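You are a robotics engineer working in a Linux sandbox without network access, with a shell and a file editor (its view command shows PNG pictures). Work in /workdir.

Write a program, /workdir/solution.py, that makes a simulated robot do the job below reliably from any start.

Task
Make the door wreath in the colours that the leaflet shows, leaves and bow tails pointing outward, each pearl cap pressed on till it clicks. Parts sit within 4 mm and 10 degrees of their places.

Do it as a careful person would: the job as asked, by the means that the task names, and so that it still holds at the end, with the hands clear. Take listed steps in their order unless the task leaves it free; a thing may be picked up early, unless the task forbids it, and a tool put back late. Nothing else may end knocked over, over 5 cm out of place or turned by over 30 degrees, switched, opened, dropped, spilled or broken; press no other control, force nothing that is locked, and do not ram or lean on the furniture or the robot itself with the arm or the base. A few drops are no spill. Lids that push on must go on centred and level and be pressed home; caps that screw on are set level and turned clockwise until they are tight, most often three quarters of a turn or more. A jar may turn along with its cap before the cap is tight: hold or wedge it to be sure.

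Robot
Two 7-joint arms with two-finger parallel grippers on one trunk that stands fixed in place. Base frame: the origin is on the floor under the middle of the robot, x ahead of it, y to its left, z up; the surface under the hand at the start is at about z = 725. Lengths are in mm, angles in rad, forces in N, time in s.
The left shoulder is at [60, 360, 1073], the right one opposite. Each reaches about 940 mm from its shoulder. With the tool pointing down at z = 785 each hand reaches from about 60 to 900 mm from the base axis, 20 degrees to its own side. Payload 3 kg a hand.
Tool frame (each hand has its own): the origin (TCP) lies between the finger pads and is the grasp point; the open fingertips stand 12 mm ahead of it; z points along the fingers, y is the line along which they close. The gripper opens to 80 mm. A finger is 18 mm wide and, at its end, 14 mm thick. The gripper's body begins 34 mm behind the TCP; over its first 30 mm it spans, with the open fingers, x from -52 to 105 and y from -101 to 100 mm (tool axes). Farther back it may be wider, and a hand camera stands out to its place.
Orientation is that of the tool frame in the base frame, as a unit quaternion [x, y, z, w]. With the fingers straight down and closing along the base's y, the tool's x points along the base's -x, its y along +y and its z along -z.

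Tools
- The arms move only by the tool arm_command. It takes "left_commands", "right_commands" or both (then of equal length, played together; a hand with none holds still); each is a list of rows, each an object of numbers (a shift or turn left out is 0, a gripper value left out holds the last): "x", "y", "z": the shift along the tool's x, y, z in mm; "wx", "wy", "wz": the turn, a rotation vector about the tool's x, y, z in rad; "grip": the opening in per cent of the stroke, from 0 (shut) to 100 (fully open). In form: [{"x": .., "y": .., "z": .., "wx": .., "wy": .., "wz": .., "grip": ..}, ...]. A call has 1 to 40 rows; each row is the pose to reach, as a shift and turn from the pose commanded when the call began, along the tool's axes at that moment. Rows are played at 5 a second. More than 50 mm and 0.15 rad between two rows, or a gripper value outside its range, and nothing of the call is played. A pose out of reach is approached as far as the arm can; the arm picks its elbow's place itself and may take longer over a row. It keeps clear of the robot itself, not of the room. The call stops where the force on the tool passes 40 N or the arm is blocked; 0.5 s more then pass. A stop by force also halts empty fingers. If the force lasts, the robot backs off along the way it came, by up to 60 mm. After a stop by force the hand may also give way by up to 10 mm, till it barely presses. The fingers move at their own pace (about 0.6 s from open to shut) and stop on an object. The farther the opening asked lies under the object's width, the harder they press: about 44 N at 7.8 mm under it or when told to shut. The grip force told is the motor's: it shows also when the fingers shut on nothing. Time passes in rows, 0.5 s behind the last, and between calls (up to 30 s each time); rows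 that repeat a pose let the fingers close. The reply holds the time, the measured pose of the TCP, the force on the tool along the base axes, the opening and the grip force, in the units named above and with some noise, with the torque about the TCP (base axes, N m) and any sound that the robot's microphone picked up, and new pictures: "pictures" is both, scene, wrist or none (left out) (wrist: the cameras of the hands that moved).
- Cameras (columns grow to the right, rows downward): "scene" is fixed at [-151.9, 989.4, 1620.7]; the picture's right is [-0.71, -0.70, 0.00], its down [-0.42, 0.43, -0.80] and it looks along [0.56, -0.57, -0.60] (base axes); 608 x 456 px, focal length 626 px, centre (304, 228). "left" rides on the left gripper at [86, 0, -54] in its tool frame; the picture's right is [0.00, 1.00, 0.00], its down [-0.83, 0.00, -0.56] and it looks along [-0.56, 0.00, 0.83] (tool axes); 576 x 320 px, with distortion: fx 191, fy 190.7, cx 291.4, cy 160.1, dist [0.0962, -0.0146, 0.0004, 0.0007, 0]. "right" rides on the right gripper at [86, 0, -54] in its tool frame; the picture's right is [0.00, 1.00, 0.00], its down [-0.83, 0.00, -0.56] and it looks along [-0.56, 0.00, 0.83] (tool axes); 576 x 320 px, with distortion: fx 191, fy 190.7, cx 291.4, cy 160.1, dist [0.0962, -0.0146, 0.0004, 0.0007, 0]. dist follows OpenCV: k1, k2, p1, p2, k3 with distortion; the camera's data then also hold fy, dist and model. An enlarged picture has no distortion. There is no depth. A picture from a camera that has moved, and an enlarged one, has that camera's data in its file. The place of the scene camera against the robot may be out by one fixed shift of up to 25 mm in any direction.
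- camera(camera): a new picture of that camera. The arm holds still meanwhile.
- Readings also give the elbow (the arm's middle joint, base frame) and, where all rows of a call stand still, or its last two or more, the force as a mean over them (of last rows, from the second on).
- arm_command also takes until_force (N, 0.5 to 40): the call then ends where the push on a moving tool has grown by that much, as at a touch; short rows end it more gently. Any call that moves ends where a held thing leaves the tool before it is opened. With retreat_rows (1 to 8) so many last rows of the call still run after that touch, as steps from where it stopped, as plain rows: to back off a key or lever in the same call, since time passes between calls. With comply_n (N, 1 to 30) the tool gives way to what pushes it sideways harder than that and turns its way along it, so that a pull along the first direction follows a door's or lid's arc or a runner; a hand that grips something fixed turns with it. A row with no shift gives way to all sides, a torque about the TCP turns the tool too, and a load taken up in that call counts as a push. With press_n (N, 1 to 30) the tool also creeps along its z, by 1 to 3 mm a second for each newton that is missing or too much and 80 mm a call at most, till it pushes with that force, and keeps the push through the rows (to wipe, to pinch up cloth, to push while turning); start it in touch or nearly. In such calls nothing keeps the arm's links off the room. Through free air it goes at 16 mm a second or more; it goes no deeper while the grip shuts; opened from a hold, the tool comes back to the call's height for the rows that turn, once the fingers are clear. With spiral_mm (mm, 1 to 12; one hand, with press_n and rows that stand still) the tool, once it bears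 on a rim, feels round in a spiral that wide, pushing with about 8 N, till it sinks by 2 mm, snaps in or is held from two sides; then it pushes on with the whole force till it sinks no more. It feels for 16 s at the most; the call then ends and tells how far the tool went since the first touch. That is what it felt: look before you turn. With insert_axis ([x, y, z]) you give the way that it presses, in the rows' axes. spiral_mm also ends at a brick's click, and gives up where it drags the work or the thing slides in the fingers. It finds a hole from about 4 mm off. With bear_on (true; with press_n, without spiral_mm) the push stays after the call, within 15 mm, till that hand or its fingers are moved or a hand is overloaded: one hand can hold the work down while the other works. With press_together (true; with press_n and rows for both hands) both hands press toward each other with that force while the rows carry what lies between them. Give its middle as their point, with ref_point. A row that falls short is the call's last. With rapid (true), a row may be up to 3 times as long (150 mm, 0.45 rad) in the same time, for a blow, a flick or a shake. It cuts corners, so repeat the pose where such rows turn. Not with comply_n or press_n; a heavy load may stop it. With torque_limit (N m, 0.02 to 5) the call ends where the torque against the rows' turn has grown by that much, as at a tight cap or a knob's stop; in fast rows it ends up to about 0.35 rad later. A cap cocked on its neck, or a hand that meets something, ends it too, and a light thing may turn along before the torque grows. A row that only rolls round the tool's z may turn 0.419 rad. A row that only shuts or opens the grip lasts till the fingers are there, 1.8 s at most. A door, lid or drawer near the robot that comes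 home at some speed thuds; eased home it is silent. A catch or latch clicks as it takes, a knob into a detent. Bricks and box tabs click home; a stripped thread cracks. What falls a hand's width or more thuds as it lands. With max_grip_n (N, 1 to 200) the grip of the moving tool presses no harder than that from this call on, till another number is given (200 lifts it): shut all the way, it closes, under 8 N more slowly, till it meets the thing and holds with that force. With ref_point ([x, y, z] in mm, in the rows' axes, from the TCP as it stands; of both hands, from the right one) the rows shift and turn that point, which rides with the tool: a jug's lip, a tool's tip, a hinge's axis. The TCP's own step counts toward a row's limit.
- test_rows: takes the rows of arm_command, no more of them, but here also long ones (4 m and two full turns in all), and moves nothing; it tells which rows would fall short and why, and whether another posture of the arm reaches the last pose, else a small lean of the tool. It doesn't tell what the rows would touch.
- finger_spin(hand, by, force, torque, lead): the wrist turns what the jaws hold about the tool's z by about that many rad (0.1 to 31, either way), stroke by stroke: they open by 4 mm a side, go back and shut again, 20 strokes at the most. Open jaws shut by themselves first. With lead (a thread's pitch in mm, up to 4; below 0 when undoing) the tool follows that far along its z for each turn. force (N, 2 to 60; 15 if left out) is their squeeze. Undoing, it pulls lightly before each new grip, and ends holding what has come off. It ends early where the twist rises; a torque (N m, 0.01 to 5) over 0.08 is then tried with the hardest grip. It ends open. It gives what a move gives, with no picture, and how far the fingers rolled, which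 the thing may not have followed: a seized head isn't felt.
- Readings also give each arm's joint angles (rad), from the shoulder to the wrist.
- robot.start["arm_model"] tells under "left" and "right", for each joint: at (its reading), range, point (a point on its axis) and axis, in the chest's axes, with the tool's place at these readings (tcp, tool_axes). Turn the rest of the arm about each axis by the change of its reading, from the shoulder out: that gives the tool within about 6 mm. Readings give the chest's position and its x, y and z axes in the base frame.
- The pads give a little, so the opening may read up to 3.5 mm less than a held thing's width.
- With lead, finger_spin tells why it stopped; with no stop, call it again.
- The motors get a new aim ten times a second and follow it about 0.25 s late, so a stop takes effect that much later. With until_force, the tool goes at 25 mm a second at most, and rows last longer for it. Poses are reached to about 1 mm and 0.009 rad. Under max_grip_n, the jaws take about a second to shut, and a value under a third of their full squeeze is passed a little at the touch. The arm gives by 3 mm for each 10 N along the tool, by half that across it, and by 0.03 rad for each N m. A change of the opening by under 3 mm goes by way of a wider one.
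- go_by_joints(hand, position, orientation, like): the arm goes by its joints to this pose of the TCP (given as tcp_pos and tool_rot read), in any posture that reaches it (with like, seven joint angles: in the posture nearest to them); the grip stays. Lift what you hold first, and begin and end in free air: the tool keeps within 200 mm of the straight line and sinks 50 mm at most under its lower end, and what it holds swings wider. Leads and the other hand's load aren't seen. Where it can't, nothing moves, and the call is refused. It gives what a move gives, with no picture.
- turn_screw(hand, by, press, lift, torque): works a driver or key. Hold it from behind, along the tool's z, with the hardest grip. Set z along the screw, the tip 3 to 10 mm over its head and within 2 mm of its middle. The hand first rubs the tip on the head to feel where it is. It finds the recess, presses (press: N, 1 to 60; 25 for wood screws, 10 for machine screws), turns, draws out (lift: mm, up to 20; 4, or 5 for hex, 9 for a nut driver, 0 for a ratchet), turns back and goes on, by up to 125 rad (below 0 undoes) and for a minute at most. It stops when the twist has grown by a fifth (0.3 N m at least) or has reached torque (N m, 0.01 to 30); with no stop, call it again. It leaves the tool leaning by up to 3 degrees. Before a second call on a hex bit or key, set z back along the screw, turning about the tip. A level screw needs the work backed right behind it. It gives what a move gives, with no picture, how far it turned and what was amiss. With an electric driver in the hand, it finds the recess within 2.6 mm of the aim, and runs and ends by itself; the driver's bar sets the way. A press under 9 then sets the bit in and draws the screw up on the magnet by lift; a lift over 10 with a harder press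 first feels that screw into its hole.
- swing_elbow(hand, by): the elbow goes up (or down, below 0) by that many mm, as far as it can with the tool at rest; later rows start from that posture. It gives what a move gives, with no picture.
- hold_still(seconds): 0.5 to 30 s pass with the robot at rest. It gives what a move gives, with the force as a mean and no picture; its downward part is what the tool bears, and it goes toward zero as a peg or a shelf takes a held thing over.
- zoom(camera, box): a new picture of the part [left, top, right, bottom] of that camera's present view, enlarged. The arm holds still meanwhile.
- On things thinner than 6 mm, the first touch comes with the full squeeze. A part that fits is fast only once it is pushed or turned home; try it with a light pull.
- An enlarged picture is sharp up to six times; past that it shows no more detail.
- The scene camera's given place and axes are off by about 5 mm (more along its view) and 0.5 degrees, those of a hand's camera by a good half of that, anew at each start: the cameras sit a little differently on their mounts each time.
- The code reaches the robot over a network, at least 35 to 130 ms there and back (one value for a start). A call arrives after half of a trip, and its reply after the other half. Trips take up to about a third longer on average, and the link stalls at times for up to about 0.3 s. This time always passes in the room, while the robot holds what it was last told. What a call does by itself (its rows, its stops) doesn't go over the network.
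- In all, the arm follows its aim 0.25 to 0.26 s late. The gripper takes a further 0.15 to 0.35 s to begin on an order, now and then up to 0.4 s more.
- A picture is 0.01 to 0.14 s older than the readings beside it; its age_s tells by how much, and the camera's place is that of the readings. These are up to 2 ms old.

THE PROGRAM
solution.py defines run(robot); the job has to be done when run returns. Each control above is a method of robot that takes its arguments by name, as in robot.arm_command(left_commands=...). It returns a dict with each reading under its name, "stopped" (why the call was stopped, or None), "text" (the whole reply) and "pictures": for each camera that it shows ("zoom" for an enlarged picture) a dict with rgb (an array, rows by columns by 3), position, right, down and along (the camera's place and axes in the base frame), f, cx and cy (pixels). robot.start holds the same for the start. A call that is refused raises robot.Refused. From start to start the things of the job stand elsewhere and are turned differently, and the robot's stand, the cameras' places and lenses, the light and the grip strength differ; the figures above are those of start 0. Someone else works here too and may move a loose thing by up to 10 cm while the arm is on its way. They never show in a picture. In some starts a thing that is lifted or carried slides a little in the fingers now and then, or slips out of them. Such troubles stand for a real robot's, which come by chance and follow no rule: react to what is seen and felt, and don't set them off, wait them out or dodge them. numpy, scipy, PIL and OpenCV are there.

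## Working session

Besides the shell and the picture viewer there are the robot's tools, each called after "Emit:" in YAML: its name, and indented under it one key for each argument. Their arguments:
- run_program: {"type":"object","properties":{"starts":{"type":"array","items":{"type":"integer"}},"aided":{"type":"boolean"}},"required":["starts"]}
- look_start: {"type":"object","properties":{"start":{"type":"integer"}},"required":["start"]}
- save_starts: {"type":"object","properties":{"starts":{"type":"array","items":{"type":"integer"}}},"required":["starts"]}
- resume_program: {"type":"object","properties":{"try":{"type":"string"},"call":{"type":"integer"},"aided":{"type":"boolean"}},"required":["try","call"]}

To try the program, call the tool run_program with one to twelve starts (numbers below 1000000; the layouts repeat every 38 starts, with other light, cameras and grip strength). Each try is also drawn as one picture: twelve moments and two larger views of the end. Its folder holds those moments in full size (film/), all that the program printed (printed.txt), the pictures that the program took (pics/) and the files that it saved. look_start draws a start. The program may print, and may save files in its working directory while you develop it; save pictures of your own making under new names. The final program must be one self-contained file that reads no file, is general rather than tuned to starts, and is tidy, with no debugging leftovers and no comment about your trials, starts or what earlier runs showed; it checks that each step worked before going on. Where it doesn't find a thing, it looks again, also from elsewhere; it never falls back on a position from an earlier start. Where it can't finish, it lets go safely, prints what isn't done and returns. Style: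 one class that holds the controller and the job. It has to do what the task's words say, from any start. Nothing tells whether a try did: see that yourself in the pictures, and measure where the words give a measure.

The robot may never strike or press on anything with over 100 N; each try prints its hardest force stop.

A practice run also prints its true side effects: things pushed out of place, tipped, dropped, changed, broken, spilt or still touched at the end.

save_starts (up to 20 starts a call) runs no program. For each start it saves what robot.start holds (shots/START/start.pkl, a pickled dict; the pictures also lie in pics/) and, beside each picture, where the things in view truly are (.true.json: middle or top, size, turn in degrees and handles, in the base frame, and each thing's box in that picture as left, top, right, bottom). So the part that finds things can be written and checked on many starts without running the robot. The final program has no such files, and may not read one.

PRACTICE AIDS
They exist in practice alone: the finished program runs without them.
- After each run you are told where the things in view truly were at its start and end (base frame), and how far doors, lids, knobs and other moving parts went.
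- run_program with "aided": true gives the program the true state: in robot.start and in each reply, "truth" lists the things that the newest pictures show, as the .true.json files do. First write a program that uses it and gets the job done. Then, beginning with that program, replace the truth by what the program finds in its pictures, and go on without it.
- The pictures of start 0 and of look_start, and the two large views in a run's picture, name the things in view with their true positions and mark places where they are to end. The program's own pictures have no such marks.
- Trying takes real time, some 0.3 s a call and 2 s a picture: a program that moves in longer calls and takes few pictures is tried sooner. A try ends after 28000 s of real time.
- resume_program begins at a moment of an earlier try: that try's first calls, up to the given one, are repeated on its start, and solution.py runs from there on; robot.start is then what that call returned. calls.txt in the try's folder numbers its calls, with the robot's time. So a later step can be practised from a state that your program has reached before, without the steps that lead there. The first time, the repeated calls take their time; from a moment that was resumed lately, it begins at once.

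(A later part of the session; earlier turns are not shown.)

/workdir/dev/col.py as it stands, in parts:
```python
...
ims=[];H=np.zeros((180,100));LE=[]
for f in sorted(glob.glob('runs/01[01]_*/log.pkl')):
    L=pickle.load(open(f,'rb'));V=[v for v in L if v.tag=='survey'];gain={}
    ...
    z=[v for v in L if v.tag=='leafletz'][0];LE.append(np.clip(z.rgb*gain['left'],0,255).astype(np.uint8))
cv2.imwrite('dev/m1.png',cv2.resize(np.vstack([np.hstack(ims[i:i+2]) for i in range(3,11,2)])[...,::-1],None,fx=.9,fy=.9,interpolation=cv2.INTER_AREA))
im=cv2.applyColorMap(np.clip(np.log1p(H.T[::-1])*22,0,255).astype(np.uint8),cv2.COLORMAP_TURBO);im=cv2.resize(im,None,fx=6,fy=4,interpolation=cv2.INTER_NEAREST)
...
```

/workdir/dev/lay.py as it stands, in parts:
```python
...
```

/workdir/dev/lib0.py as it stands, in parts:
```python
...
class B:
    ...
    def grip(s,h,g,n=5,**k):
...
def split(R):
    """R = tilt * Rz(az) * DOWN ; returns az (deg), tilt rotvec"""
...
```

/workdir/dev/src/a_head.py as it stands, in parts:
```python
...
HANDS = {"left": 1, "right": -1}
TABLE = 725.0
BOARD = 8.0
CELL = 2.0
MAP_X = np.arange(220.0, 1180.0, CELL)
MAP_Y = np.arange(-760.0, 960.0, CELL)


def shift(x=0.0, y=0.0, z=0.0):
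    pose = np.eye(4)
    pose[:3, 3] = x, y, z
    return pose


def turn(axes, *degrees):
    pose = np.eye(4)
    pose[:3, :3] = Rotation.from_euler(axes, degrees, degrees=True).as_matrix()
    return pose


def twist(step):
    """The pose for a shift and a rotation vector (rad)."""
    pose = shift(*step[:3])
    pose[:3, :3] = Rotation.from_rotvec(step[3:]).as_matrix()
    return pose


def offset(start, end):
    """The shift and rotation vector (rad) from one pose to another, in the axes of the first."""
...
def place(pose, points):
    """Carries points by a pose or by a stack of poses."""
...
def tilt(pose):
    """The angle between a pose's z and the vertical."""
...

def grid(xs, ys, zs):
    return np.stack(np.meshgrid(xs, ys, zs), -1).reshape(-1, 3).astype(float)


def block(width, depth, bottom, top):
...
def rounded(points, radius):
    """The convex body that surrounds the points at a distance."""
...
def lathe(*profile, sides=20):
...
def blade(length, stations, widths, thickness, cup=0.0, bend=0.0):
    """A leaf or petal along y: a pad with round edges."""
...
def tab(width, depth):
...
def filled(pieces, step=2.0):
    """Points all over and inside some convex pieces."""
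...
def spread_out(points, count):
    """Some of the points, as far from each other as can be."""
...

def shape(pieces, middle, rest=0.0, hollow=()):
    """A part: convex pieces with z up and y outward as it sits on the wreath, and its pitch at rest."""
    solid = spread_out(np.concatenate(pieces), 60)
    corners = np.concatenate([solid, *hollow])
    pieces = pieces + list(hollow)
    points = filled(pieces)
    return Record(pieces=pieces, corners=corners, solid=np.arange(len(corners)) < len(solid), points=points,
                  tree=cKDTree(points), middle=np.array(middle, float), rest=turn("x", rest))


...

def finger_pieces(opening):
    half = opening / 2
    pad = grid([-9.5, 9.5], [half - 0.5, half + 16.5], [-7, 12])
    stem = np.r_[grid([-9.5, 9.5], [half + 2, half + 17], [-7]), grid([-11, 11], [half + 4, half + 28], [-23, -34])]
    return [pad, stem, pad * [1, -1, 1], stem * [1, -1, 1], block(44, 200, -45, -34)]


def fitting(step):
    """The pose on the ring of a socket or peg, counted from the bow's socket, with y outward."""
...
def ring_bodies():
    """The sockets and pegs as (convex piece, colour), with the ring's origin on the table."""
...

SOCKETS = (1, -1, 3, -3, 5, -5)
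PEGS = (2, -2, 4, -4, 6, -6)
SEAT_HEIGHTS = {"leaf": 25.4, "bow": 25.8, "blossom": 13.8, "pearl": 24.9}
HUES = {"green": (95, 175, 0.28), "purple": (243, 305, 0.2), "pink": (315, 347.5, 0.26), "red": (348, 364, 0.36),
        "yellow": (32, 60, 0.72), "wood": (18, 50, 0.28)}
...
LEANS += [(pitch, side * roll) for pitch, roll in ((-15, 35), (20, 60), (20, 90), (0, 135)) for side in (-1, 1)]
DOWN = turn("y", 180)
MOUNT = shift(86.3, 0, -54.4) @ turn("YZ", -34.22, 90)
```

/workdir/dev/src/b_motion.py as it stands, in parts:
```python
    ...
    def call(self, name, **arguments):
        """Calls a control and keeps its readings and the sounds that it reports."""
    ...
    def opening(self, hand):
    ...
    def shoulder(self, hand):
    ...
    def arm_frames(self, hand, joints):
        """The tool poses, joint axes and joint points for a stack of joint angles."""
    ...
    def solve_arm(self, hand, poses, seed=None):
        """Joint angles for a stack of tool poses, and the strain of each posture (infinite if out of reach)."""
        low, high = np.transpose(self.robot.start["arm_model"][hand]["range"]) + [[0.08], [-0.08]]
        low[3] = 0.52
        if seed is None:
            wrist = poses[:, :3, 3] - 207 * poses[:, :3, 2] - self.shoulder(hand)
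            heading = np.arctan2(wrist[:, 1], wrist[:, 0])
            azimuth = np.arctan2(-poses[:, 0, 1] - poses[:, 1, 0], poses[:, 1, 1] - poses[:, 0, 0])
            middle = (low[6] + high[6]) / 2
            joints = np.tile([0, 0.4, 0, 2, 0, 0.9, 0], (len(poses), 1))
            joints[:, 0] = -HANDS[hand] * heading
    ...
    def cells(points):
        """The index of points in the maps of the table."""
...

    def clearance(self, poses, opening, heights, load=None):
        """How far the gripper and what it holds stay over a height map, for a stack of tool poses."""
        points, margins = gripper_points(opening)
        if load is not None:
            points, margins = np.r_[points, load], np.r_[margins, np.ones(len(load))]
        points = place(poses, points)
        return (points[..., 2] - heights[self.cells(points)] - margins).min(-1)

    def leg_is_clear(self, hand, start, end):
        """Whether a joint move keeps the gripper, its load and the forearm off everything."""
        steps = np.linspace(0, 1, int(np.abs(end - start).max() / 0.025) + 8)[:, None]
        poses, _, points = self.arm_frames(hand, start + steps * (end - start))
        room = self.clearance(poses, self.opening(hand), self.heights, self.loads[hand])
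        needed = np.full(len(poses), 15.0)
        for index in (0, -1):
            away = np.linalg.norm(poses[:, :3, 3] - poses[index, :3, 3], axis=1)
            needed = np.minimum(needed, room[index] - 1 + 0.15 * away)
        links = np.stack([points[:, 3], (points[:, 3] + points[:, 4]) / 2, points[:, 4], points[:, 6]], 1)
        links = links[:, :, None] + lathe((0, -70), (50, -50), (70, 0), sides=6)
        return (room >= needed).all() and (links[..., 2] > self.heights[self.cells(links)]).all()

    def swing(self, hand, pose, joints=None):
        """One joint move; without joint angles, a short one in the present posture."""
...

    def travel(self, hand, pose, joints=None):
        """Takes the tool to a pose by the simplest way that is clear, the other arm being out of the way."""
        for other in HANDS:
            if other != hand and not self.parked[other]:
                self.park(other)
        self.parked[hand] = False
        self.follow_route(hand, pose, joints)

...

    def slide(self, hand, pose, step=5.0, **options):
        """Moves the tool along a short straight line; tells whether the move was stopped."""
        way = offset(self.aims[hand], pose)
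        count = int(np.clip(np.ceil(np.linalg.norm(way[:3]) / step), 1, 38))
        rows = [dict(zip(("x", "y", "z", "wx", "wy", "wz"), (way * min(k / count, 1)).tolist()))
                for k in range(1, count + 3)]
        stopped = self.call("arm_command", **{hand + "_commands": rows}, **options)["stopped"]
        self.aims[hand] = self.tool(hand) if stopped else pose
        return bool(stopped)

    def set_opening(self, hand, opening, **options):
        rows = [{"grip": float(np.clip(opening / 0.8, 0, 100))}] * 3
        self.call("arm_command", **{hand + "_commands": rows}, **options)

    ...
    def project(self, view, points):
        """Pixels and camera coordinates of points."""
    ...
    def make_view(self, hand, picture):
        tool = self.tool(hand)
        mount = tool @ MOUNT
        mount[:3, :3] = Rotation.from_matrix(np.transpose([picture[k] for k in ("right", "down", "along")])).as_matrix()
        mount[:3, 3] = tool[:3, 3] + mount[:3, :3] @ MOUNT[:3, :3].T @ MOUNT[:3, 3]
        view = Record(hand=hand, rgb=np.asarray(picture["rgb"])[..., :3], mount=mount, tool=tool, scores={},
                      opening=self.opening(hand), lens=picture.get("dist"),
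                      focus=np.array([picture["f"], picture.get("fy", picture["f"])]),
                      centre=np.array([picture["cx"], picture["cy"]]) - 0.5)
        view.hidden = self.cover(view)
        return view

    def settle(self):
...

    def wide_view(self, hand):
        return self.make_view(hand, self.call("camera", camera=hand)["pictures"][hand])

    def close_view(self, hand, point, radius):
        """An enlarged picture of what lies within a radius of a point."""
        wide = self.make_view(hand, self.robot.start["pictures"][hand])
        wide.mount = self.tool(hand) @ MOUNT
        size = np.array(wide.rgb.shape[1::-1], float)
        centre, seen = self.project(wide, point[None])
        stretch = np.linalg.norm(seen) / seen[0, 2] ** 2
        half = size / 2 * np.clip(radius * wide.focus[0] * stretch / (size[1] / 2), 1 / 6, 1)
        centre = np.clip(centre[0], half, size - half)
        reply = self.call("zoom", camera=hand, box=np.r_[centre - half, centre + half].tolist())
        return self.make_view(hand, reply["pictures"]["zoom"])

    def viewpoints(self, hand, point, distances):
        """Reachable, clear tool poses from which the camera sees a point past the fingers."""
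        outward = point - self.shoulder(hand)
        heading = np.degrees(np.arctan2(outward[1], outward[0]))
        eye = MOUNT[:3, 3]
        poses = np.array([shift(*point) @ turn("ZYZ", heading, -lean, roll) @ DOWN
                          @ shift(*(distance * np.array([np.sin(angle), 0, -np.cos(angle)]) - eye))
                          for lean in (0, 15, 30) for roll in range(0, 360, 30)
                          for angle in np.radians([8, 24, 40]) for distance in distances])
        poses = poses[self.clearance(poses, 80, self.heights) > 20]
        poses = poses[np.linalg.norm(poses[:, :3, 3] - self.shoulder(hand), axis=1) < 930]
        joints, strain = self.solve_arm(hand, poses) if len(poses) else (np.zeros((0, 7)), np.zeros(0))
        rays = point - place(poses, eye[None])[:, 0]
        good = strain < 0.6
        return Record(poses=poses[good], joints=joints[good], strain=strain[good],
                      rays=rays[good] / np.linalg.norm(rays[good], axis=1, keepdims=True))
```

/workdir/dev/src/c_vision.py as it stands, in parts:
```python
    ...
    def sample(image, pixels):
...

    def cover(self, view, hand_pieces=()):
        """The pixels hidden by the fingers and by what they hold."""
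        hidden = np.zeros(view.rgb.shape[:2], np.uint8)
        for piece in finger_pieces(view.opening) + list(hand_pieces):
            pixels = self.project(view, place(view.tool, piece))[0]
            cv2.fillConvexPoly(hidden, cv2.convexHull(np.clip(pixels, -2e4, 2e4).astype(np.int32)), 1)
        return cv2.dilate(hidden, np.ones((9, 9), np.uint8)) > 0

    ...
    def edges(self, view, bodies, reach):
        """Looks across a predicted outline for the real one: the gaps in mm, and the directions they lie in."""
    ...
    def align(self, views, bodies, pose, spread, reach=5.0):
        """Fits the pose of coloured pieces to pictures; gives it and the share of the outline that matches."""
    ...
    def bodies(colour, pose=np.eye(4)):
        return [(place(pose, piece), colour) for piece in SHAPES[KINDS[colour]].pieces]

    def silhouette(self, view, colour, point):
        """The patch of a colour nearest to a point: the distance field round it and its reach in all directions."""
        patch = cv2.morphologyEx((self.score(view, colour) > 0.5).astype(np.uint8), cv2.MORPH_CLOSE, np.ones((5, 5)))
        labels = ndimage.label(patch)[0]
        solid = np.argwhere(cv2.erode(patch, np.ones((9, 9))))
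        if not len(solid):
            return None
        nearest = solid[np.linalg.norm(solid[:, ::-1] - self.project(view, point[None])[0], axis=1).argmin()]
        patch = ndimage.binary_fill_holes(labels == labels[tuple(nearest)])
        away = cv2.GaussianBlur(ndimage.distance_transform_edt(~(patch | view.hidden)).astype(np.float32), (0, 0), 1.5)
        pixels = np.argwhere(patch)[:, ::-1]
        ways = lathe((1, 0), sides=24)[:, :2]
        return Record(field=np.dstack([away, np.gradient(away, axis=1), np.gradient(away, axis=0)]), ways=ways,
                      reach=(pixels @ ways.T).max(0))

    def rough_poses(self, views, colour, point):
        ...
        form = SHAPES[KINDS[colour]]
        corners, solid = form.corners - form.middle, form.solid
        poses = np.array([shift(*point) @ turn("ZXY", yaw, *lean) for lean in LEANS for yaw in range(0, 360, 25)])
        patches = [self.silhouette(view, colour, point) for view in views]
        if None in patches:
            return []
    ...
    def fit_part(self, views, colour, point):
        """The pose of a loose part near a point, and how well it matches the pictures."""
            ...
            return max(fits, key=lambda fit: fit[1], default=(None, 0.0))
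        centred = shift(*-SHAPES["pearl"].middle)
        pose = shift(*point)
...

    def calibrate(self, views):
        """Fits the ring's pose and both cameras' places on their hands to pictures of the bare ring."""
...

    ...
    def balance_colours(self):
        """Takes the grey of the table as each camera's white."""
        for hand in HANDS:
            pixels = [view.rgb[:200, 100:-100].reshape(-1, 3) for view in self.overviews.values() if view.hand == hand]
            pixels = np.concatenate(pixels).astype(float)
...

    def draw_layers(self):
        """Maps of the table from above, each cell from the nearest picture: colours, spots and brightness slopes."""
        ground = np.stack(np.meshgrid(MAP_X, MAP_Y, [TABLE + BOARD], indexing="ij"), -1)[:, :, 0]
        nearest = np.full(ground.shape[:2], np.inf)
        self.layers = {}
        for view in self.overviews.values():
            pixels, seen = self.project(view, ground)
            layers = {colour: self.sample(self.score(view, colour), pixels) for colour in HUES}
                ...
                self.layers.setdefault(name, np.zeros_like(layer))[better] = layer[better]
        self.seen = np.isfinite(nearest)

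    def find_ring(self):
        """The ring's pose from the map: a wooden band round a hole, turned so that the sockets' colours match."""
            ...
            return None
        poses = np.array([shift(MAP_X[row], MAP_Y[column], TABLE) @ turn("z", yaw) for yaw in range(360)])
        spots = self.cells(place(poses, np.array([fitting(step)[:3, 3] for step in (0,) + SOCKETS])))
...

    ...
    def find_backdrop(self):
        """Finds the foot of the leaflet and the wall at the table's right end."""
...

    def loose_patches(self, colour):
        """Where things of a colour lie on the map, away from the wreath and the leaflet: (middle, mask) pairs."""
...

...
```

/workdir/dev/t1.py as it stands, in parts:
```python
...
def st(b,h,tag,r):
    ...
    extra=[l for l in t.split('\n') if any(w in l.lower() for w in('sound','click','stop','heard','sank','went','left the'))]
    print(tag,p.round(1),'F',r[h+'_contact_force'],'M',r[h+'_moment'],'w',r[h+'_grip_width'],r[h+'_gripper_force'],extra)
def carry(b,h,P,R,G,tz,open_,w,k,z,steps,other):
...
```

```bash
cd /workdir; python - <<'E'
p='dev/src/a_head.py';s=open(p).read()
a=s.index('def shift(');b=s.index('def twist(')
s=s[:a]+'''def shift(x=0.0, y=0.0, z=0.0):
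    """The pose for a shift; arrays give a stack of poses."""
    steps = np.stack(np.broadcast_arrays(x, y, z), -1)
    pose = np.tile(np.eye(4), steps.shape[:-1] + (1, 1))
    pose[..., :3, 3] = steps
    return pose


def turn(axes, *degrees):
    """The pose for some turns about named axes; arrays give a stack of poses."""
    angles = np.stack(np.broadcast_arrays(*degrees), -1)
    pose = np.tile(np.eye(4), (angles.size // len(axes), 1, 1))
    pose[:, :3, :3] = Rotation.from_euler(axes, angles.reshape(-1, len(axes)), degrees=True).as_matrix()
    return pose.reshape(angles.shape[:-1] + (4, 4))


'''+s[b:]
s=s.replace('''def grid(xs, ys, zs):
    return np.stack(np.meshgrid(xs, ys, zs), -1).reshape(-1, 3).astype(float)
''','''def grid(*ranges):
    """All combinations of some values, one to a row."""
    return np.stack(np.meshgrid(*ranges), -1).reshape(-1, len(ranges)).astype(float)
''')
a=s.index('def shape(');b=s.index('def finger_pieces')
s=s[:a]+'''def shape(pieces, middle, hollow=(), **figures):
    """A part: convex pieces with z up and y outward as it sits on the wreath, and the figures for handling it.

    rest: its pose on a table. seat: the height of its origin on the wreath. entry: how far over that it meets
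    its socket or peg. sides: how many turns about z leave it the same. force: the grip.
    """
    solid = spread_out(np.concatenate(pieces), 60)
    corners = np.concatenate([solid, *hollow])
    pieces = pieces + list(hollow)
    points = filled(pieces)
    return Record(pieces=pieces, corners=corners, solid=np.arange(len(corners)) < len(solid), points=points,
                  tree=cKDTree(points), middle=np.array(middle, float),
                  radius=np.linalg.norm(corners - middle, axis=1).max(), **figures)


def grasps(form, azimuths, width, height, sideways, depths):
    """Tool poses in a part's frame that grip it across its faces at some height and touch it nowhere else.

    Depths (best first) tell how far the fingertips reach past that height.
    """
    pitches = np.r_[-180:-45:10, -45:50:5, 50:180:10]
    azimuth, pitch, side, rank = grid(azimuths, pitches, sideways, range(len(depths))).T
    poses = shift(z=height) @ turn("ZY", azimuth, pitch) @ DOWN @ shift(side, 0, np.take(depths, rank.astype(int)) - 12)
    free = np.ones(len(poses), bool)
    for closing in azimuths:
        wide = form.points[np.abs(form.points @ turn("z", closing)[:3, 1]) > width / 2 + 2]
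        seen = place(np.linalg.inv(poses[azimuth == closing]), wide)
        free[azimuth == closing] = ~((np.abs(seen[..., 0]) < 10.2) & (seen[..., 2] < 13.2)).any(1)
    return Record(poses=poses[free], widths=np.full(free.sum(), width), costs=((side / 6) ** 2 + 0.15 * rank ** 2)[free])


def leaf_shape():
    leaf = blade(38.1, (0, 0.15, 0.35, 0.55, 0.75, 0.9, 1), (2.7, 6.1, 8.4, 8.5, 6.9, 4.6, 2.2), 5.4)
    blades = [place(shift(2 * side, 5, 2.5) @ turn("ZX", -19.6 * side, 5.7), leaf) for side in (-1, 1)]
    form = shape([rounded(block(8.2, 8.1, 3, 15.2), 3), tab(10.2, 6.2)] + blades, (0, 13, 5),
                 rest=turn("x", -22.6), seat=25.4, entry=12.0, sides=1, force=40)
    form.grasps = grasps(form, range(0, 360, 90), 14.2, 9.1, range(-9, 10, 3), (5.5, 3, 0.5))
    return form


def bow_shape():
    tail = [(-0.8, 7), (8.8, 7), (24.3, 39.9), (11.9, 46.1)]
    loop = [(9, 0.5), (22, 11.3), (25.6, 13.4), (28.7, 11.3), (30.1, 7.8), (30.9, 2.5)]
    tails = [np.array([(side * x, y, z) for x, y in tail for z in (0.9, 1.7)]) for side in (-1, 1)]
    loops = [np.array([(side * x, k * y, z) for x, y in loop for k in (-1, 1) for z in (0.7, 13)]) for side in (-1, 1)]
    form = shape([rounded(block(12.6, 10.7, 2.6, 15.0), 2.6), tab(14, 8)] + tails, (0, 6, 5), loops,
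                 rest=np.eye(4), seat=25.8, entry=12.0, sides=1, force=40)
    form.grasps = grasps(form, (0, 180), 15.9, 8.8, range(-6, 7, 3), (4, 1.5, -1))
    return form


def blossom_shape():
    petal = blade(21.6, (0, 0.25, 0.45, 0.62, 0.78, 0.92, 1), (2.9, 8, 9.7, 9, 7.3, 4.3, 2), 4.7, -2.4, -3.3)
    petals = [place(turn("z", 60 * k) @ shift(0, 10, 1.1) @ turn("x", 45.7), petal) for k in range(6)]
    form = shape([lathe((11.4, 0), (11.4, 9.9))] + [np.maximum(points, [-99, -99, 0]) for points in petals], (0, 0, 8),
                 rest=np.eye(4), seat=13.8, entry=17.7, sides=6, force=20)
    form.grasps = grasps(form, range(30, 390, 60), 51.5, 14, [0], (9, 6, 3, 0))
    return form


def pearl_shape():
    profile = (7.5, 0), (8.5, 2), (9.3, 4.5), (9.3, 7), (8.9, 10), (8.1, 13), (6.8, 15), (4.9, 16.6), (2, 18)
    form = shape([lathe(*profile, sides=24)], (0, 0, 8), rest=np.eye(4), seat=24.9, entry=6.6, sides=6, force=40)
    form.grasps = grasps(form, range(0, 360, 20), 18.4, 7.5, [0], (1.5, 4.5))
    return form


def gripper_shape():
    """Points on the shut gripper, the way each goes as it opens, and how far each has to stay over things."""
    tip = np.r_[grid(np.linspace(-9, 9, 5), np.linspace(0, 14.5, 4), [11.6]),
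                grid([-9, 9], np.linspace(0, 16, 4), [6, 0, -8]), grid([-10.5, 0, 10.5], [19, 27], [-22])]
    body = np.r_[grid([-21, 0, 21], np.linspace(-100, 100, 17), [-34]),
                 grid([-23, 23], np.linspace(-100, 100, 11), [-60, -95]),
                 grid([-30, -41, -52], [-20, -7, 7, 20], [-41]), grid([-52], [-20, 0, 20], [-60, -80]),
                 [(x, y, z) for x, z in ((90, -46), (100, -57), (110, -69), (72, -58), (92, -84), (50, -78))
                  for y in (-14, 0, 14)],
                 lathe((48, -107), (55, -170), sides=10), grid([-20, 20], [-90], [-107, -135])]
    counts = len(tip), len(tip), len(body)
    return Record(points=np.r_[tip, tip * [1, -1, 1], body], margins=np.repeat([1.0, 1.0, 6.0], counts),
                  travel=np.repeat([[0, 0.5, 0], [0, -0.5, 0], [0, 0, 0]], counts, 0))


'''+s[b:]
s=s.replace("range(30, 390, 60), 51.5","range(30, 390, 60), 51.5")
a=s.index('SOCKETS = (1')
s=s[:a]+'''DOWN = turn("y", 180)
MOUNT = shift(86.3, 0, -54.4) @ turn("YZ", -34.22, 90)
GRIPPER = gripper_shape()
GROUND = np.stack(np.meshgrid(MAP_X, MAP_Y, [TABLE], indexing="ij"), -1)[:, :, 0]
LEAFLET = Record(width=430.0, length=310.0, lean=30.0)
SOCKETS = (1, -1, 3, -3, 5, -5)
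PEGS = (2, -2, 4, -4, 6, -6)
HUES = {"green": (95, 175, 0.28), "purple": (243, 305, 0.2), "pink": (315, 347.5, 0.26), "red": (348, 364, 0.36),
        "yellow": (32, 60, 0.72), "wood": (18, 50, 0.28)}
KINDS = {"green": "leaf", "red": "bow", "white": "pearl", "pink": "blossom", "yellow": "blossom", "purple": "blossom"}
SHAPES = {"leaf": leaf_shape(), "bow": bow_shape(), "blossom": blossom_shape(), "pearl": pearl_shape()}
FORMS = {colour: SHAPES[kind] for colour, kind in KINDS.items()}
LEANS = [(pitch, 0) for pitch in (0, -25, -55, 25, 90, -110, -165, 145)]
LEANS += [(pitch, side * roll) for pitch, roll in ((-15, 35), (20, 60), (20, 90), (0, 135)) for side in (-1, 1)]
'''
s=s.replace("CELL = 2.0\n","CELL = 2.0\nPLAY = 12.0\nSTANDOFF = 45.0\nHOVER = 35.0\n")
open(p,'w').write(s)

p='dev/src/b_motion.py';s=open(p).read()
a=s.index('    def clearance');b=s.index('    def leg_is_clear')
s=s[:a]+'''    def clearance(self, poses, openings, heights):
        """How far the gripper stays over a height map, for a stack of tool poses."""
        points = place(poses, GRIPPER.points + np.multiply.outer(openings, GRIPPER.travel))
        return (points[..., 2] - heights[self.cells(points)] - GRIPPER.margins).min(-1)

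    def holds(self, hand):
        return self.held is not None and self.held.hand == hand

'''+s[b:]
s=s.replace('''        room = self.clearance(poses, self.opening(hand), self.heights, self.loads[hand])
''','''        room = self.clearance(poses, self.opening(hand), self.heights)
        if self.holds(hand):
            load = place(poses @ self.held.pose, self.held.part.form.corners)
            room = np.minimum(room, (load[..., 2] - self.heights[self.cells(load)]).min(1))
''')
a=s.index('    def slide');b=s.index('    def set_opening')
s=s[:a]+'''    def slide(self, hand, pose, step=5.0, **options):
        """Moves the tool along a short straight line; tells how far from the end it stopped."""
        way = offset(self.aims[hand], pose)
        count = int(np.clip(np.ceil(np.linalg.norm(way[:3]) / step), 1, 38))
        rows = [dict(zip(("x", "y", "z", "wx", "wy", "wz"), (way * min(k / count, 1)).tolist()))
                for k in range(1, count + 3)]
        stopped = self.call("arm_command", **{hand + "_commands": rows}, **options)["stopped"]
        self.aims[hand] = self.tool(hand) if stopped else pose
        return np.linalg.norm(offset(self.aims[hand], pose)[:3])

'''+s[b:]
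s=s.replace('''        view.hidden = self.cover(view)
''','''        view.hidden = self.cover(view, self.held_bodies() if self.holds(hand) else [])
''')
s=s.replace('''        poses = np.array([shift(*point) @ turn("ZYZ", heading, -lean, roll) @ DOWN
                          @ shift(*(distance * np.array([np.sin(angle), 0, -np.cos(angle)]) - eye))
                          for lean in (0, 15, 30) for roll in range(0, 360, 30)
                          for angle in np.radians([8, 24, 40]) for distance in distances])
''','''        lean, roll, angle, distance = grid((0, 15, 30), range(0, 360, 30), np.radians([8, 24, 40]), distances).T
        poses = shift(*point) @ turn("ZYZ", heading, -lean, roll) @ DOWN
        poses = poses @ shift(distance * np.sin(angle), 0, -distance * np.cos(angle)) @ shift(*-eye)
''')
s=s.replace('''        poses = poses[np.linalg.norm(poses[:, :3, 3] - self.shoulder(hand), axis=1) < 930]
        joints, strain = self.solve_arm(hand, poses) if len(poses) else (np.zeros((0, 7)), np.zeros(0))
''','''        joints, strain = self.solve_arm(hand, poses)
''')
s=s.replace('''        low, high = np.transpose(self.robot.start["arm_model"][hand]["range"])''','''        if not len(poses):
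            return np.zeros((0, 7)), np.zeros(0)
        low, high = np.transpose(self.robot.start["arm_model"][hand]["range"])''')
s=s.replace('''    def close_view(self, hand, point, radius):
        """An enlarged picture of what lies within a radius of a point."""
''','''    def close_view(self, hand, point, radius):
        """An enlarged picture of what lies within a radius of a point."""
        self.settle()
''').replace('''    def wide_view(self, hand):
''','''    def wide_view(self, hand):
        self.settle()
''')
s+='''
    def look(self, hand, point, radius, distances, earlier=(), along=(0, 0, -1)):
        """A close view of a point, taken along a direction but unlike some earlier views and not into the light."""
        spots = self.viewpoints(hand, point, distances)
        costs = spots.strain + 0.1 * np.abs(spots.joints - self.joints(hand)).max(1) + spots.poses[:, 2, 3] / 500
        costs += np.maximum(-spots.rays[:, 1], 0) - 2 * spots.rays @ along
        for view in earlier:
            costs += 8 * np.maximum(spots.rays @ view.ray - 0.72, 0) + 0.2 * spots.poses[:, :3, 0] @ view.tool[:3, 0]
        for index in np.argsort(costs)[:8]:
            if self.route(hand, spots.poses[index], spots.joints[index]) is not None:
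                self.travel(hand, spots.poses[index], spots.joints[index])
                view = self.close_view(hand, point, radius)
                view.ray = spots.rays[index]
                return view
        raise RuntimeError(f"the {hand} camera can't get a view of {point.round()}")
'''
a=s.index('    def travel');b=s.index('    def slide')
s=s[:a]+'''    def route(self, hand, pose, end):
        """The postures to pass on the simplest clear way to a pose, or None."""
        start = self.joints(hand)
        above = []
        for posture, low in ((start, self.tool(hand)), (end, pose)):
            inward = self.shoulder(hand) - low[:3, 3]
            raised = shift(*(20 * inward[:2] / np.linalg.norm(inward[:2])), 70) @ low
            above.append(self.solve_arm(hand, raised[None], posture)[0][0])
        middle = np.r_[(start[0] + end[0]) / 2, 0, 0, 2.3, 0, 0.85, (start[6] + end[6]) / 2]
        for stations in ([], above[:1], above[1:], above, [middle], [above[0], middle, above[1]]):
            if all(self.leg_is_clear(hand, a, b) for a, b in zip([start] + stations, stations + [end])):
                return stations
        return None

    def travel(self, hand, pose, joints=None, alone=True):
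        """Takes the tool to a pose by a clear way, the other arm being parked first."""
        for other in HANDS:
            if alone and other != hand and not self.parked[other]:
                self.park(other)
        self.parked[hand] = False
        joints = self.solve_arm(hand, pose[None], joints)[0][0]
        stations = self.route(hand, pose, joints)
        if stations is None:
            raise RuntimeError(f"no clear way for the {hand} arm")
        for posture in stations:
            self.swing(hand, self.arm_frames(hand, posture[None])[0][0], posture)
        self.swing(hand, pose, joints)

    def park(self, hand):
        self.travel(hand, shift(330, 70 + 410 * HANDS[hand], 1020) @ DOWN, alone=False)
        self.parked[hand] = True

'''+s[b:]
open(p,'w').write(s)

p='dev/src/c_vision.py';s=open(p).read()
s=s.replace('''    def cover(self, view, hand_pieces=()):
        """The pixels hidden by the fingers and by what they hold."""''','''    def cover(self, view, held=()):
        """The pixels hidden by the fingers and by some bodies in the tool frame."""''').replace("list(hand_pieces)","[piece for piece, _ in held]")
s=s.replace("SHAPES[KINDS[colour]]","FORMS[colour]")
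s=s.replace('''    def silhouette''','''    def held_bodies(self):
        return self.bodies(self.held.part.colour, self.held.pose)

    def silhouette''')
s=s.replace('''        poses = np.array([shift(*point) @ turn("ZXY", yaw, *lean) for lean in LEANS for yaw in range(0, 360, 25)])
''','''        poses = np.concatenate([shift(*point) @ turn("ZXY", np.arange(0, 360, 25), *lean) for lean in LEANS])
''')
a=s.index('        centred = shift(*-SHAPES["pearl"]');b=s.index('    def calibrate')
s=s[:a]+'''        centred = shift(*-FORMS[colour].middle)
        bodies = self.bodies(colour, centred)
        upright = [self.align(views, bodies, shift(*(point + step)), [20, 20, 20, 0.01, 0.01, 0.01], 9)
                   for step in lathe((0, 0), (9, 0), sides=4)[3:]]
        pose, share = max(upright, key=lambda fit: fit[1])
        leaning = [self.align(views, bodies, pose @ turn("ZX", yaw, lean), [5, 5, 5, 20, 20, 0.01], 2)
                   for lean, yaws in ((25, range(0, 360, 120)), (85, range(0, 360, 45))) for yaw in yaws]
        other, other_share = max(leaning, key=lambda fit: fit[1])
        return (other @ centred, other_share) if other_share > share + 0.06 else (pose @ centred, share)

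'''+s[b:]
s=s.replace('''        ground = np.stack(np.meshgrid(MAP_X, MAP_Y, [TABLE + BOARD], indexing="ij"), -1)[:, :, 0]
        nearest = np.full(ground.shape[:2], np.inf)''','''        nearest = np.full(GROUND.shape[:2], np.inf)''').replace("pixels, seen = self.project(view, ground)","pixels, seen = self.project(view, GROUND + [0, 0, BOARD])").replace("        self.seen = np.isfinite(nearest)\n","")
s=s.replace("self.overviews.values()","self.overviews")
s=s.replace('''poses = np.array([shift(MAP_X[row], MAP_Y[column], TABLE) @ turn("z", yaw) for yaw in range(360)])''','''poses = shift(MAP_X[row], MAP_Y[column], TABLE) @ turn("z", np.arange(360))''')
a=s.index('    def loose_patches')
s=s[:a]+'''    def loose_parts(self, colour):
        """The things of a colour that lie on the map away from the wreath and the leaflet, the likeliest first."""
        layer = self.layers[colour]
        if colour == "white":
            mask, least, most, height = layer > 0.8, 100, 800, 19
        else:
            mask, least, most, height = cv2.morphologyEx(layer, cv2.MORPH_CLOSE, np.ones((3, 3))) > 0.5, 260, 9000, 32
        labels, _ = ndimage.label(mask & self.open_ground(colour))
        parts = []
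        for index, box in enumerate(ndimage.find_objects(labels), 1):
            patch = labels[box] == index
            if least <= patch.sum() * CELL ** 2 <= most and max(patch.shape) * CELL < 160:
                cloud = GROUND[box][patch]
                narrow, wide = np.linalg.eigvalsh(np.cov(cloud[:, :2].T))
                likeness = layer[box][patch].mean() * np.sqrt(narrow / wide) if colour == "white" else 1.0
                if likeness > 0.7:
                    parts.append(Record(colour=colour, form=FORMS[colour], point=cloud.mean(0) + [0, 0, 12], pose=None,
                                        cloud=cloud + [0, 0, height + self.boards[box][patch].max() - TABLE],
                                        likeness=likeness, failures=[]))
        return sorted(parts, key=lambda part: -part.likeness)

    def open_ground(self, colour):
        """The cells in which a patch of this colour is neither part of the wreath nor a picture on the leaflet."""
        own = np.zeros(GROUND.shape[:2], np.uint8)
        for piece, piece_colour in self.wreath_bodies() + [(HANGER, "red"), (HANGER, "white")]:
            if piece_colour == colour:
                corners = np.transpose(self.cells(place(self.ring, piece))[::-1]).astype(np.int32)
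                cv2.fillConvexPoly(own, cv2.convexHull(corners), 1)
        own = ndimage.binary_dilation(own, iterations=6)
        return ~own & (self.backdrop_heights(0) < TABLE + 1)

    def wreath_bodies(self):
        """The fittings and the parts on them, in the ring's frame."""
        filled_places = [spot for spot in self.places if spot.filled]
        return ring_bodies() + [body for spot in filled_places for body in self.bodies(spot.colour, spot.seat)]

    def backdrop_heights(self, margin):
        """The height map of the leaflet and the walls; where they haven't been found, of where they could be."""
        heights = np.full(GROUND.shape[:2], TABLE)
        if self.leaflet is None:
            heights[GROUND[..., 0] > 820] = 2000
        else:
            behind, aside, _ = place(np.linalg.inv(self.leaflet), GROUND).transpose(2, 0, 1)
            slope = np.clip((behind + margin) / np.tan(np.radians(LEAFLET.lean)), 0, LEAFLET.length)
            heights += slope * (np.abs(aside) < LEAFLET.width / 2 + 10 + 2 * margin)
            heights[behind > 170] = 2000
        wall = shift(0, -480) @ turn("z", -90) if self.wall is None else self.wall
        heights[place(np.linalg.inv(wall), GROUND)[..., 0] > -margin] = 2000
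        return heights

    def board_heights(self):
        """The height map of the wooden boards and the sockets on them."""
        wood = (self.layers["wood"] > 0.5) & (self.layers["yellow"] < 0.3)
        wood &= np.linalg.norm(GROUND - self.ring[:3, 3], axis=-1) > 126
        wood = cv2.morphologyEx(wood.astype(np.uint8), cv2.MORPH_OPEN, np.ones((7, 7)))
        boards = np.zeros(wood.shape, np.uint8)
        for contour in cv2.findContours(wood, cv2.RETR_EXTERNAL, cv2.CHAIN_APPROX_SIMPLE)[0]:
            if cv2.contourArea(contour) * CELL ** 2 > 15000:
                cv2.fillConvexPoly(boards, np.rint(cv2.boxPoints(cv2.minAreaRect(contour))).astype(np.int32), 1)
        parts = np.max([self.layers[colour] for colour in KINDS], 0)
        holes = (cv2.blur(self.layers["dark"], (3, 3)) > 0.8) & (cv2.blur(parts, (7, 7)) < 0.3)
        holes &= ndimage.binary_erosion(boards, iterations=8)
        return TABLE + BOARD * boards + 10.0 * ndimage.binary_dilation(holes, np.ones((3, 3)), iterations=3)

    def blossom_order(self, view):
        """The blossoms' colours from the bow to the hanger in the leaflet's picture of the finished wreath, or None."""
        aside, up = np.meshgrid(np.arange(35.0, 175.0, 0.5), np.arange(14.0, 98.0, 0.5))
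        panel = place(self.leaflet @ turn("y", LEAFLET.lean), np.dstack([0 * up, aside, up]))
        rgb = self.sample(view.rgb, self.project(view, panel)[0]).astype(np.float32)
        hue, saturation, value = cv2.split(cv2.cvtColor(rgb / np.median(rgb, (0, 1)), cv2.COLOR_RGB2HSV))
        levels = {}
        for colour in ("pink", "yellow", "purple"):
            apart = (hue - np.mean(HUES[colour][:2]) + 180) % 360 - 180
            likeness = (saturation * value * np.exp(-(apart / 20) ** 2)).ravel()
            best = np.argsort(likeness)[-120:]
            if np.median(likeness[best]) < 0.06:
                return None
            levels[colour] = np.median(up.ravel()[best])
        order = sorted(levels, key=levels.get)
        return order if np.diff([levels[colour] for colour in order]).min() > 8 else None
'''
open(p,'w').write(s)
p='dev/src/a_head.py';s=open(p).read()
s=s.replace('SOCKETS = (1,','HANGER = place(shift(0, -132), block(34, 30, 0, 14))\nSOCKETS = (1,')
open(p,'w').write(s)
E
cat > dev/src/d_plan.py <<'E'
    # ---- planning ----

    def map_heights(self, without=None):
        """The height map of everything on the table but for one loose part."""
        heights = self.floor.copy()
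        heights[np.abs(np.linalg.norm(GROUND - self.ring[:3, 3], axis=-1) - 100) < 21] = TABLE + 14
        clouds = [place(self.ring, FITTINGS)] + [part.cloud for part in self.loose if part is not without]
        clouds += [place(self.ring @ spot.seat, FORMS[spot.colour].points) for spot in self.places if spot.filled]
        cloud = np.concatenate(clouds)
        np.maximum.at(heights, self.cells(cloud), cloud[:, 2])
        return ndimage.maximum_filter(heights, 3)

    def update_heights(self):
        """Renews the map by which the arms travel; it leaves room for a part that isn't known."""
        self.heights = np.maximum(self.map_heights(), TABLE + 25)

    def working_room(self, tools, widths, heights):
        """The clearance of the gripper as it comes in along its z and shuts, or opens and leaves."""
        room = self.clearance(tools, widths, heights)
        for back in (0, 10, 25):
            room = np.minimum(room, self.clearance(tools @ shift(z=-back), widths + PLAY, heights))
        return room

    def postures(self, hand, tools, costs, most=700):
        """Of some tool poses, the cheapest that a hand reaches: their indices, joint angles and costs with strain."""
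        wrists = np.linalg.norm(tools[:, :3, 3] - 207 * tools[:, :3, 2] - self.shoulder(hand), axis=1)
        index = np.flatnonzero(wrists < 825)
        index = index[np.argsort(costs[index] + np.maximum(wrists[index] - 740, 0) / 40)[:most]]
        joints, strain = self.solve_arm(hand, tools[index])
        reached = np.isfinite(strain)
        return index[reached], joints[reached], (costs[index] + strain)[reached]

    def plan_picks(self, part, hand, options, heights):
        """The grasps by which a hand can take a part from where it lies."""
        index = np.flatnonzero((part.pose @ options.poses)[:, 2, 2] < -0.45)
        tools = part.pose @ options.poses[index]
        room = self.working_room(tools, options.widths[index], heights)
        index, tools, room = index[room > 0], tools[room > 0], room[room > 0]
        costs = options.costs[index] + (tilt(tools) / 45) ** 2 + np.exp(-room / 1.5)
        for failure in part.failures:
            costs += 4 * np.abs(tools[:, :3, 1] @ failure[:3, 1]) ** 8 * (tools[:, :3, 2] @ failure[:3, 2]).clip(0) ** 8
        chosen, joints, costs = self.postures(hand, tools, costs)
        return Record(hand=hand, grasps=options.poses[index[chosen]], widths=options.widths[index[chosen]],
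                      joints=joints, costs=costs)

    def best_plan(self, picks, index, targets, costs, heights, slack):
        """The cheapest of some pairs of a pick and a pose to take the part to, or None."""
        tools = targets @ picks.grasps[index]
        kept = np.argsort(costs)[:4000]
        room = self.working_room(tools[kept], picks.widths[index[kept]], heights) + slack
        kept, room = kept[room > 0], room[room > 0]
        chosen, joints, costs = self.postures(picks.hand, tools[kept], costs[kept] + np.exp(-room / 1.5))
        if not len(chosen):
            return None
        costs += 0.05 * np.abs(joints - picks.joints[index[kept[chosen]]]).max(1)
        best = kept[chosen[costs.argmin()]]
        return Record(hand=picks.hand, grasp=picks.grasps[index[best]], width=picks.widths[index[best]],
                      pick_joints=picks.joints[index[best]], joints=joints[costs.argmin()], target=targets[best],
                      cost=costs.min(), place=None)

    def plan_seating(self, part, picks, places, heights):
        """The best way to take a part straight to one of some places on the wreath, or None."""
        turns = turn("z", np.arange(part.form.sides) * 360 / part.form.sides)
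        seats = np.concatenate([self.ring @ spot.seat @ turns for spot in places])
        index, seat = grid(np.flatnonzero(tilt(picks.grasps) < 31), range(len(seats))).T.astype(int)
        costs = picks.costs[index] + (tilt(picks.grasps[index]) / 20) ** 2
        plan = self.best_plan(picks, index, seats[seat], costs, heights, 1.2)
        if plan is not None:
            plan.place = min(places, key=lambda spot: np.linalg.norm((self.ring @ spot.seat - plan.target)[:3, 3]))
        return plan

    def free_spots(self, heights):
        """A few places on the bare table with room round them, handy for both arms."""
        room = ndimage.distance_transform_edt((heights < TABLE + 1) & self.tabletop) * CELL
        reach = np.max([np.linalg.norm((GROUND - self.shoulder(hand))[..., :2], axis=-1) for hand in HANDS], 0)
        costs = np.maximum(reach - 560, 0) / 100 + np.maximum(75 - room, 0) / 12
        spots = []
        for _ in range(3):
            spots.append(GROUND[np.unravel_index(costs.argmin(), costs.shape)])
            costs[np.linalg.norm(GROUND - spots[-1], axis=-1) < 50] = np.inf
        return np.array(spots)

    def plan_relay(self, part, picks, heights):
        """The best way to put a part down on a free spot, as nearly the right way up as can be, or None."""
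        index, lean = grid(range(len(picks.costs)), range(-130, 131, 10)).T
        index = index.astype(int)
        grasps = picks.grasps[index]
        lying = part.form.rest @ grasps @ turn("y", lean) @ np.linalg.inv(grasps)
        lying = shift(z=TABLE - place(lying, part.form.corners)[..., 2].min(1)) @ lying
        costs = picks.costs[index] + np.abs(lean) / 6 + (tilt(lying @ grasps) / 45) ** 2
        costs += (place(lying, part.form.middle[None])[:, 0, 2] - TABLE) / 4
        kept = np.flatnonzero((lying @ grasps)[:, 2, 2] < -0.35)
        kept = kept[self.clearance(lying[kept] @ grasps[kept], 40, np.full(heights.shape, TABLE)) > 1]
        kept = kept[np.argsort(costs[kept])[:30]]
        spots = self.free_spots(heights)
        option, spot, yaw = grid(kept, range(len(spots)), range(0, 360, 30)).T.astype(int)
        targets = turn("z", yaw) @ lying[option]
        targets = shift(*(spots[spot] - place(targets, part.form.middle[None])[:, 0])[:, :2].T) @ targets
        return self.best_plan(picks, index[option], targets, costs[option] + 0.2 * spot, heights, 0.0)

    def plan(self, part, places):
        """How to move a part: straight to the wreath if that can be done, else to a better spot."""
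        heights = self.map_heights(part)
        picks = [self.plan_picks(part, hand, part.form.grasps, heights) for hand in HANDS]
        picks = [options for options in picks if len(options.costs)]
        plans = [self.plan_seating(part, options, places, heights) for options in picks]
        if not any(plans):
            plans = [self.plan_relay(part, options, heights) for options in picks]
        return min(filter(None, plans), key=lambda plan: plan.cost, default=None)
E
cat > dev/src/e_job.py <<'E'
    # ---- taking stock ----

    def survey(self):
        """Takes pictures of the whole table, each time from slightly different places, and maps them."""
        back, aside = ((0, 0), (40, 55), (20, 25))[self.surveys % 3]
        self.surveys += 1
        self.overviews = []
        for hand, lanes in (("left", (560, 330, 100)), ("right", (-120, -340))):
            for lane, y in enumerate(lanes):
                for x in (380, 570, 740)[::(-1) ** lane]:
                    self.travel(hand, shift(x - back, y + aside, 950) @ DOWN)
                    self.overviews.append(self.wide_view(hand))
        if not self.white_balance:
            self.balance_colours()
        self.draw_layers()
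        if self.leaflet is None or self.wall is None:
            self.find_backdrop()
        ring = self.find_ring()
        if ring is None or self.leaflet is None:
            raise RuntimeError("the ring or the leaflet wasn't found")
        if self.ring is None or np.abs(offset(self.ring, ring) / [5, 5, 5, 1, 1, 0.06]).max() > 1:
            self.ring, self.ring_measured = ring, False
        self.take_stock()
        self.map_is_fresh = True

    def take_stock(self):
        """Lists the loose parts on the map and works out where the hands may go."""
        self.boards = self.board_heights()
        self.loose = []
        for colour in KINDS:
            found = self.loose_parts(colour)
            if colour == "white":
                found = found[:len(PEGS) - sum(spot.filled for spot in self.places if spot.colour == colour)]
            self.loose += found
        things = np.array([self.ring[:3, 3]] + [part.point for part in self.loose if part.likeness >= 1])
        corners = np.r_[np.argwhere(self.tabletop), np.transpose(self.cells(things))][:, ::-1].astype(np.int32)
        self.tabletop = cv2.fillConvexPoly(self.tabletop.astype(np.uint8), cv2.convexHull(corners), 1) > 0
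        unknown = ndimage.distance_transform_edt(~self.tabletop) * CELL > 110
        self.floor = np.max([self.boards, self.backdrop_heights(5), TABLE + 110 * unknown], 0)
        self.update_heights()

    def calibrate_cameras(self):
        """Finds the exact places of the hand cameras from pictures of the bare ring."""
        views = []
        for hand in sorted(HANDS, key=self.parked.get):
            taken = []
            centre = self.ring[:3, 3] + [0, 0, 20]
            for distance in (200, 300, 200, 300):
                taken.append(self.look(hand, centre, 115, [distance - 20, distance + 20], taken))
            fittings = [(self.ring @ fitting(step))[:3, 3] + [0, 0, 20] for step in SOCKETS]
            for point in sorted(fittings, key=lambda point: np.linalg.norm(point - self.shoulder(hand)))[:3]:
                taken.append(self.look(hand, point, 65, (125, 145), taken[4:]))
            views += taken
        if self.calibrate(views) < 0.5:
            self.map_is_fresh = False
            raise RuntimeError("the ring doesn't look as expected")
        self.calibrated = self.ring_measured = True
        self.draw_layers()
        self.take_stock()

    def measure_ring(self):
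        """Fits the ring's pose to new pictures."""
        centre = self.ring[:3, 3] + [0, 0, 20]
        views = [self.look("left", centre, 125, (220, 300))]
        views.append(self.look("left", centre, 125, (220, 300), views))
        self.follow_ring(views, 9)
        self.ring_measured = True

    def follow_ring(self, views, reach=4):
        """Corrects the ring's pose by some pictures."""
        ring, share = self.align(views, self.wreath_bodies(), self.ring, [5, 5, 0.01, 0.01, 0.01, 2], reach)
        if share < 0.35:
            self.map_is_fresh = self.ring_measured = False
            raise RuntimeError("the ring isn't where it was")
        self.ring = ring

    def read_leaflet(self):
        """Lists the places to fill, in the leaflet's order and colours."""
        sheet = self.leaflet @ turn("y", LEAFLET.lean)
        views, order = [], None
        while order is None:
            if len(views) == 3:
                raise RuntimeError("the leaflet's colours can't be made out")
            views.append(self.look("left", place(sheet, np.array([[0, 105, 55]]))[0], 60, (240, 320), views, sheet[:3, 0]))
            order = self.blossom_order(views[-1])
        wanted = [("green", step) for step in SOCKETS] + [(order[abs(step) // 2 - 1], step) for step in PEGS]
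        wanted += [("white", step) for step in PEGS] + [("red", 0)]
        self.places = [Record(colour=colour, step=step, seat=fitting(step) @ shift(z=FORMS[colour].seat), filled=False)
                       for colour, step in wanted]

    def locate(self, part):
        """Measures a loose part's pose from two sides; tells whether it is there."""
        hand = min(HANDS, key=lambda hand: np.linalg.norm(part.point - self.shoulder(hand)) + 100 * self.parked[hand])
        views = [self.look(hand, part.point, part.form.radius + 16, (160, 220))]
        for _ in range(2):
            views.append(self.look(hand, part.point, part.form.radius + 16, (160, 220), views))
            for other in views[:-1]:
                pose, share = self.fit_part([other, views[-1]], part.colour, part.point)
                if share > 0.55:
                    self.set_pose(part, pose)
                    part.views = [other, views[-1]]
                    return True
        return False

    def set_pose(self, part, pose):
        part.pose, part.cloud = pose, place(pose, part.form.points)
        part.point = place(pose, part.form.middle[None])[0]
        self.update_heights()

    def sits_at(self, spot, pose):
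        """Whether a pose is that of a part which sits well in its place."""
        form = FORMS[spot.colour]
        error = np.linalg.inv(self.ring @ spot.seat) @ pose
        pitch = 360 / form.sides
        yaw = (np.degrees(np.arctan2(error[1, 0], error[0, 0])) + pitch / 2) % pitch - pitch / 2
        upright = error[2, 2] > np.cos(np.radians(8))
        return np.linalg.norm(error[:3, 3]) < 3 and upright and (abs(yaw) < 8 or spot.colour == "white")

    # ---- handling parts ----

    def pick(self, part, plan):
        """Takes a part and lifts it."""
        hand = plan.hand
        part.failures.append(part.pose @ plan.grasp)
        self.set_opening(hand, plan.width + PLAY)
        self.travel(hand, part.pose @ plan.grasp @ shift(z=-STANDOFF), plan.pick_joints)
        view = self.close_view(hand, part.point, part.form.radius + 10)
        bodies = self.bodies(part.colour)
        turning = 0.01 if part.colour == "white" else 3
        pose, _ = self.align(part.views + [view], bodies, part.pose, [2, 2, 2] + [turning] * 3, 2.5)
        part.pose = None
        if self.align([view], bodies, pose, [1, 1, 1, 1, 1, 1], 2)[1] < 0.4:
            raise RuntimeError("it isn't where it was")
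        tool = pose @ plan.grasp
        if self.slide(hand, tool, until_force=5) > 2:
            self.withdraw(hand)
            raise RuntimeError("the fingers met something on the way in")
        miss = offset(self.tool(hand), tool)
        self.set_opening(hand, 0, max_grip_n=part.form.force)
        self.held = Record(hand=hand, part=part, pose=shift(miss[0], 0, miss[2]) @ np.linalg.inv(plan.grasp),
                           width=self.opening(hand), origin=tool, origin_joints=self.joints(hand))
        self.loose = [other for other in self.loose if other is not part]
        if abs(self.opening(hand) + 0.8 - plan.width) > 4:
            self.lay_down(plan.width)
            raise RuntimeError(f"the grip is {self.opening(hand):.0f} mm wide")
        self.update_heights()
        self.slide(hand, shift(z=STANDOFF) @ tool, step=8)
        self.check_grip()

    def check_grip(self):
        if self.opening(self.held.hand) < self.held.width / 2:
            raise RuntimeError("it slipped out of the fingers")

    def withdraw(self, hand):
        self.slide(hand, self.aims[hand] @ shift(z=-STANDOFF), step=8)

    def let_go(self, width):
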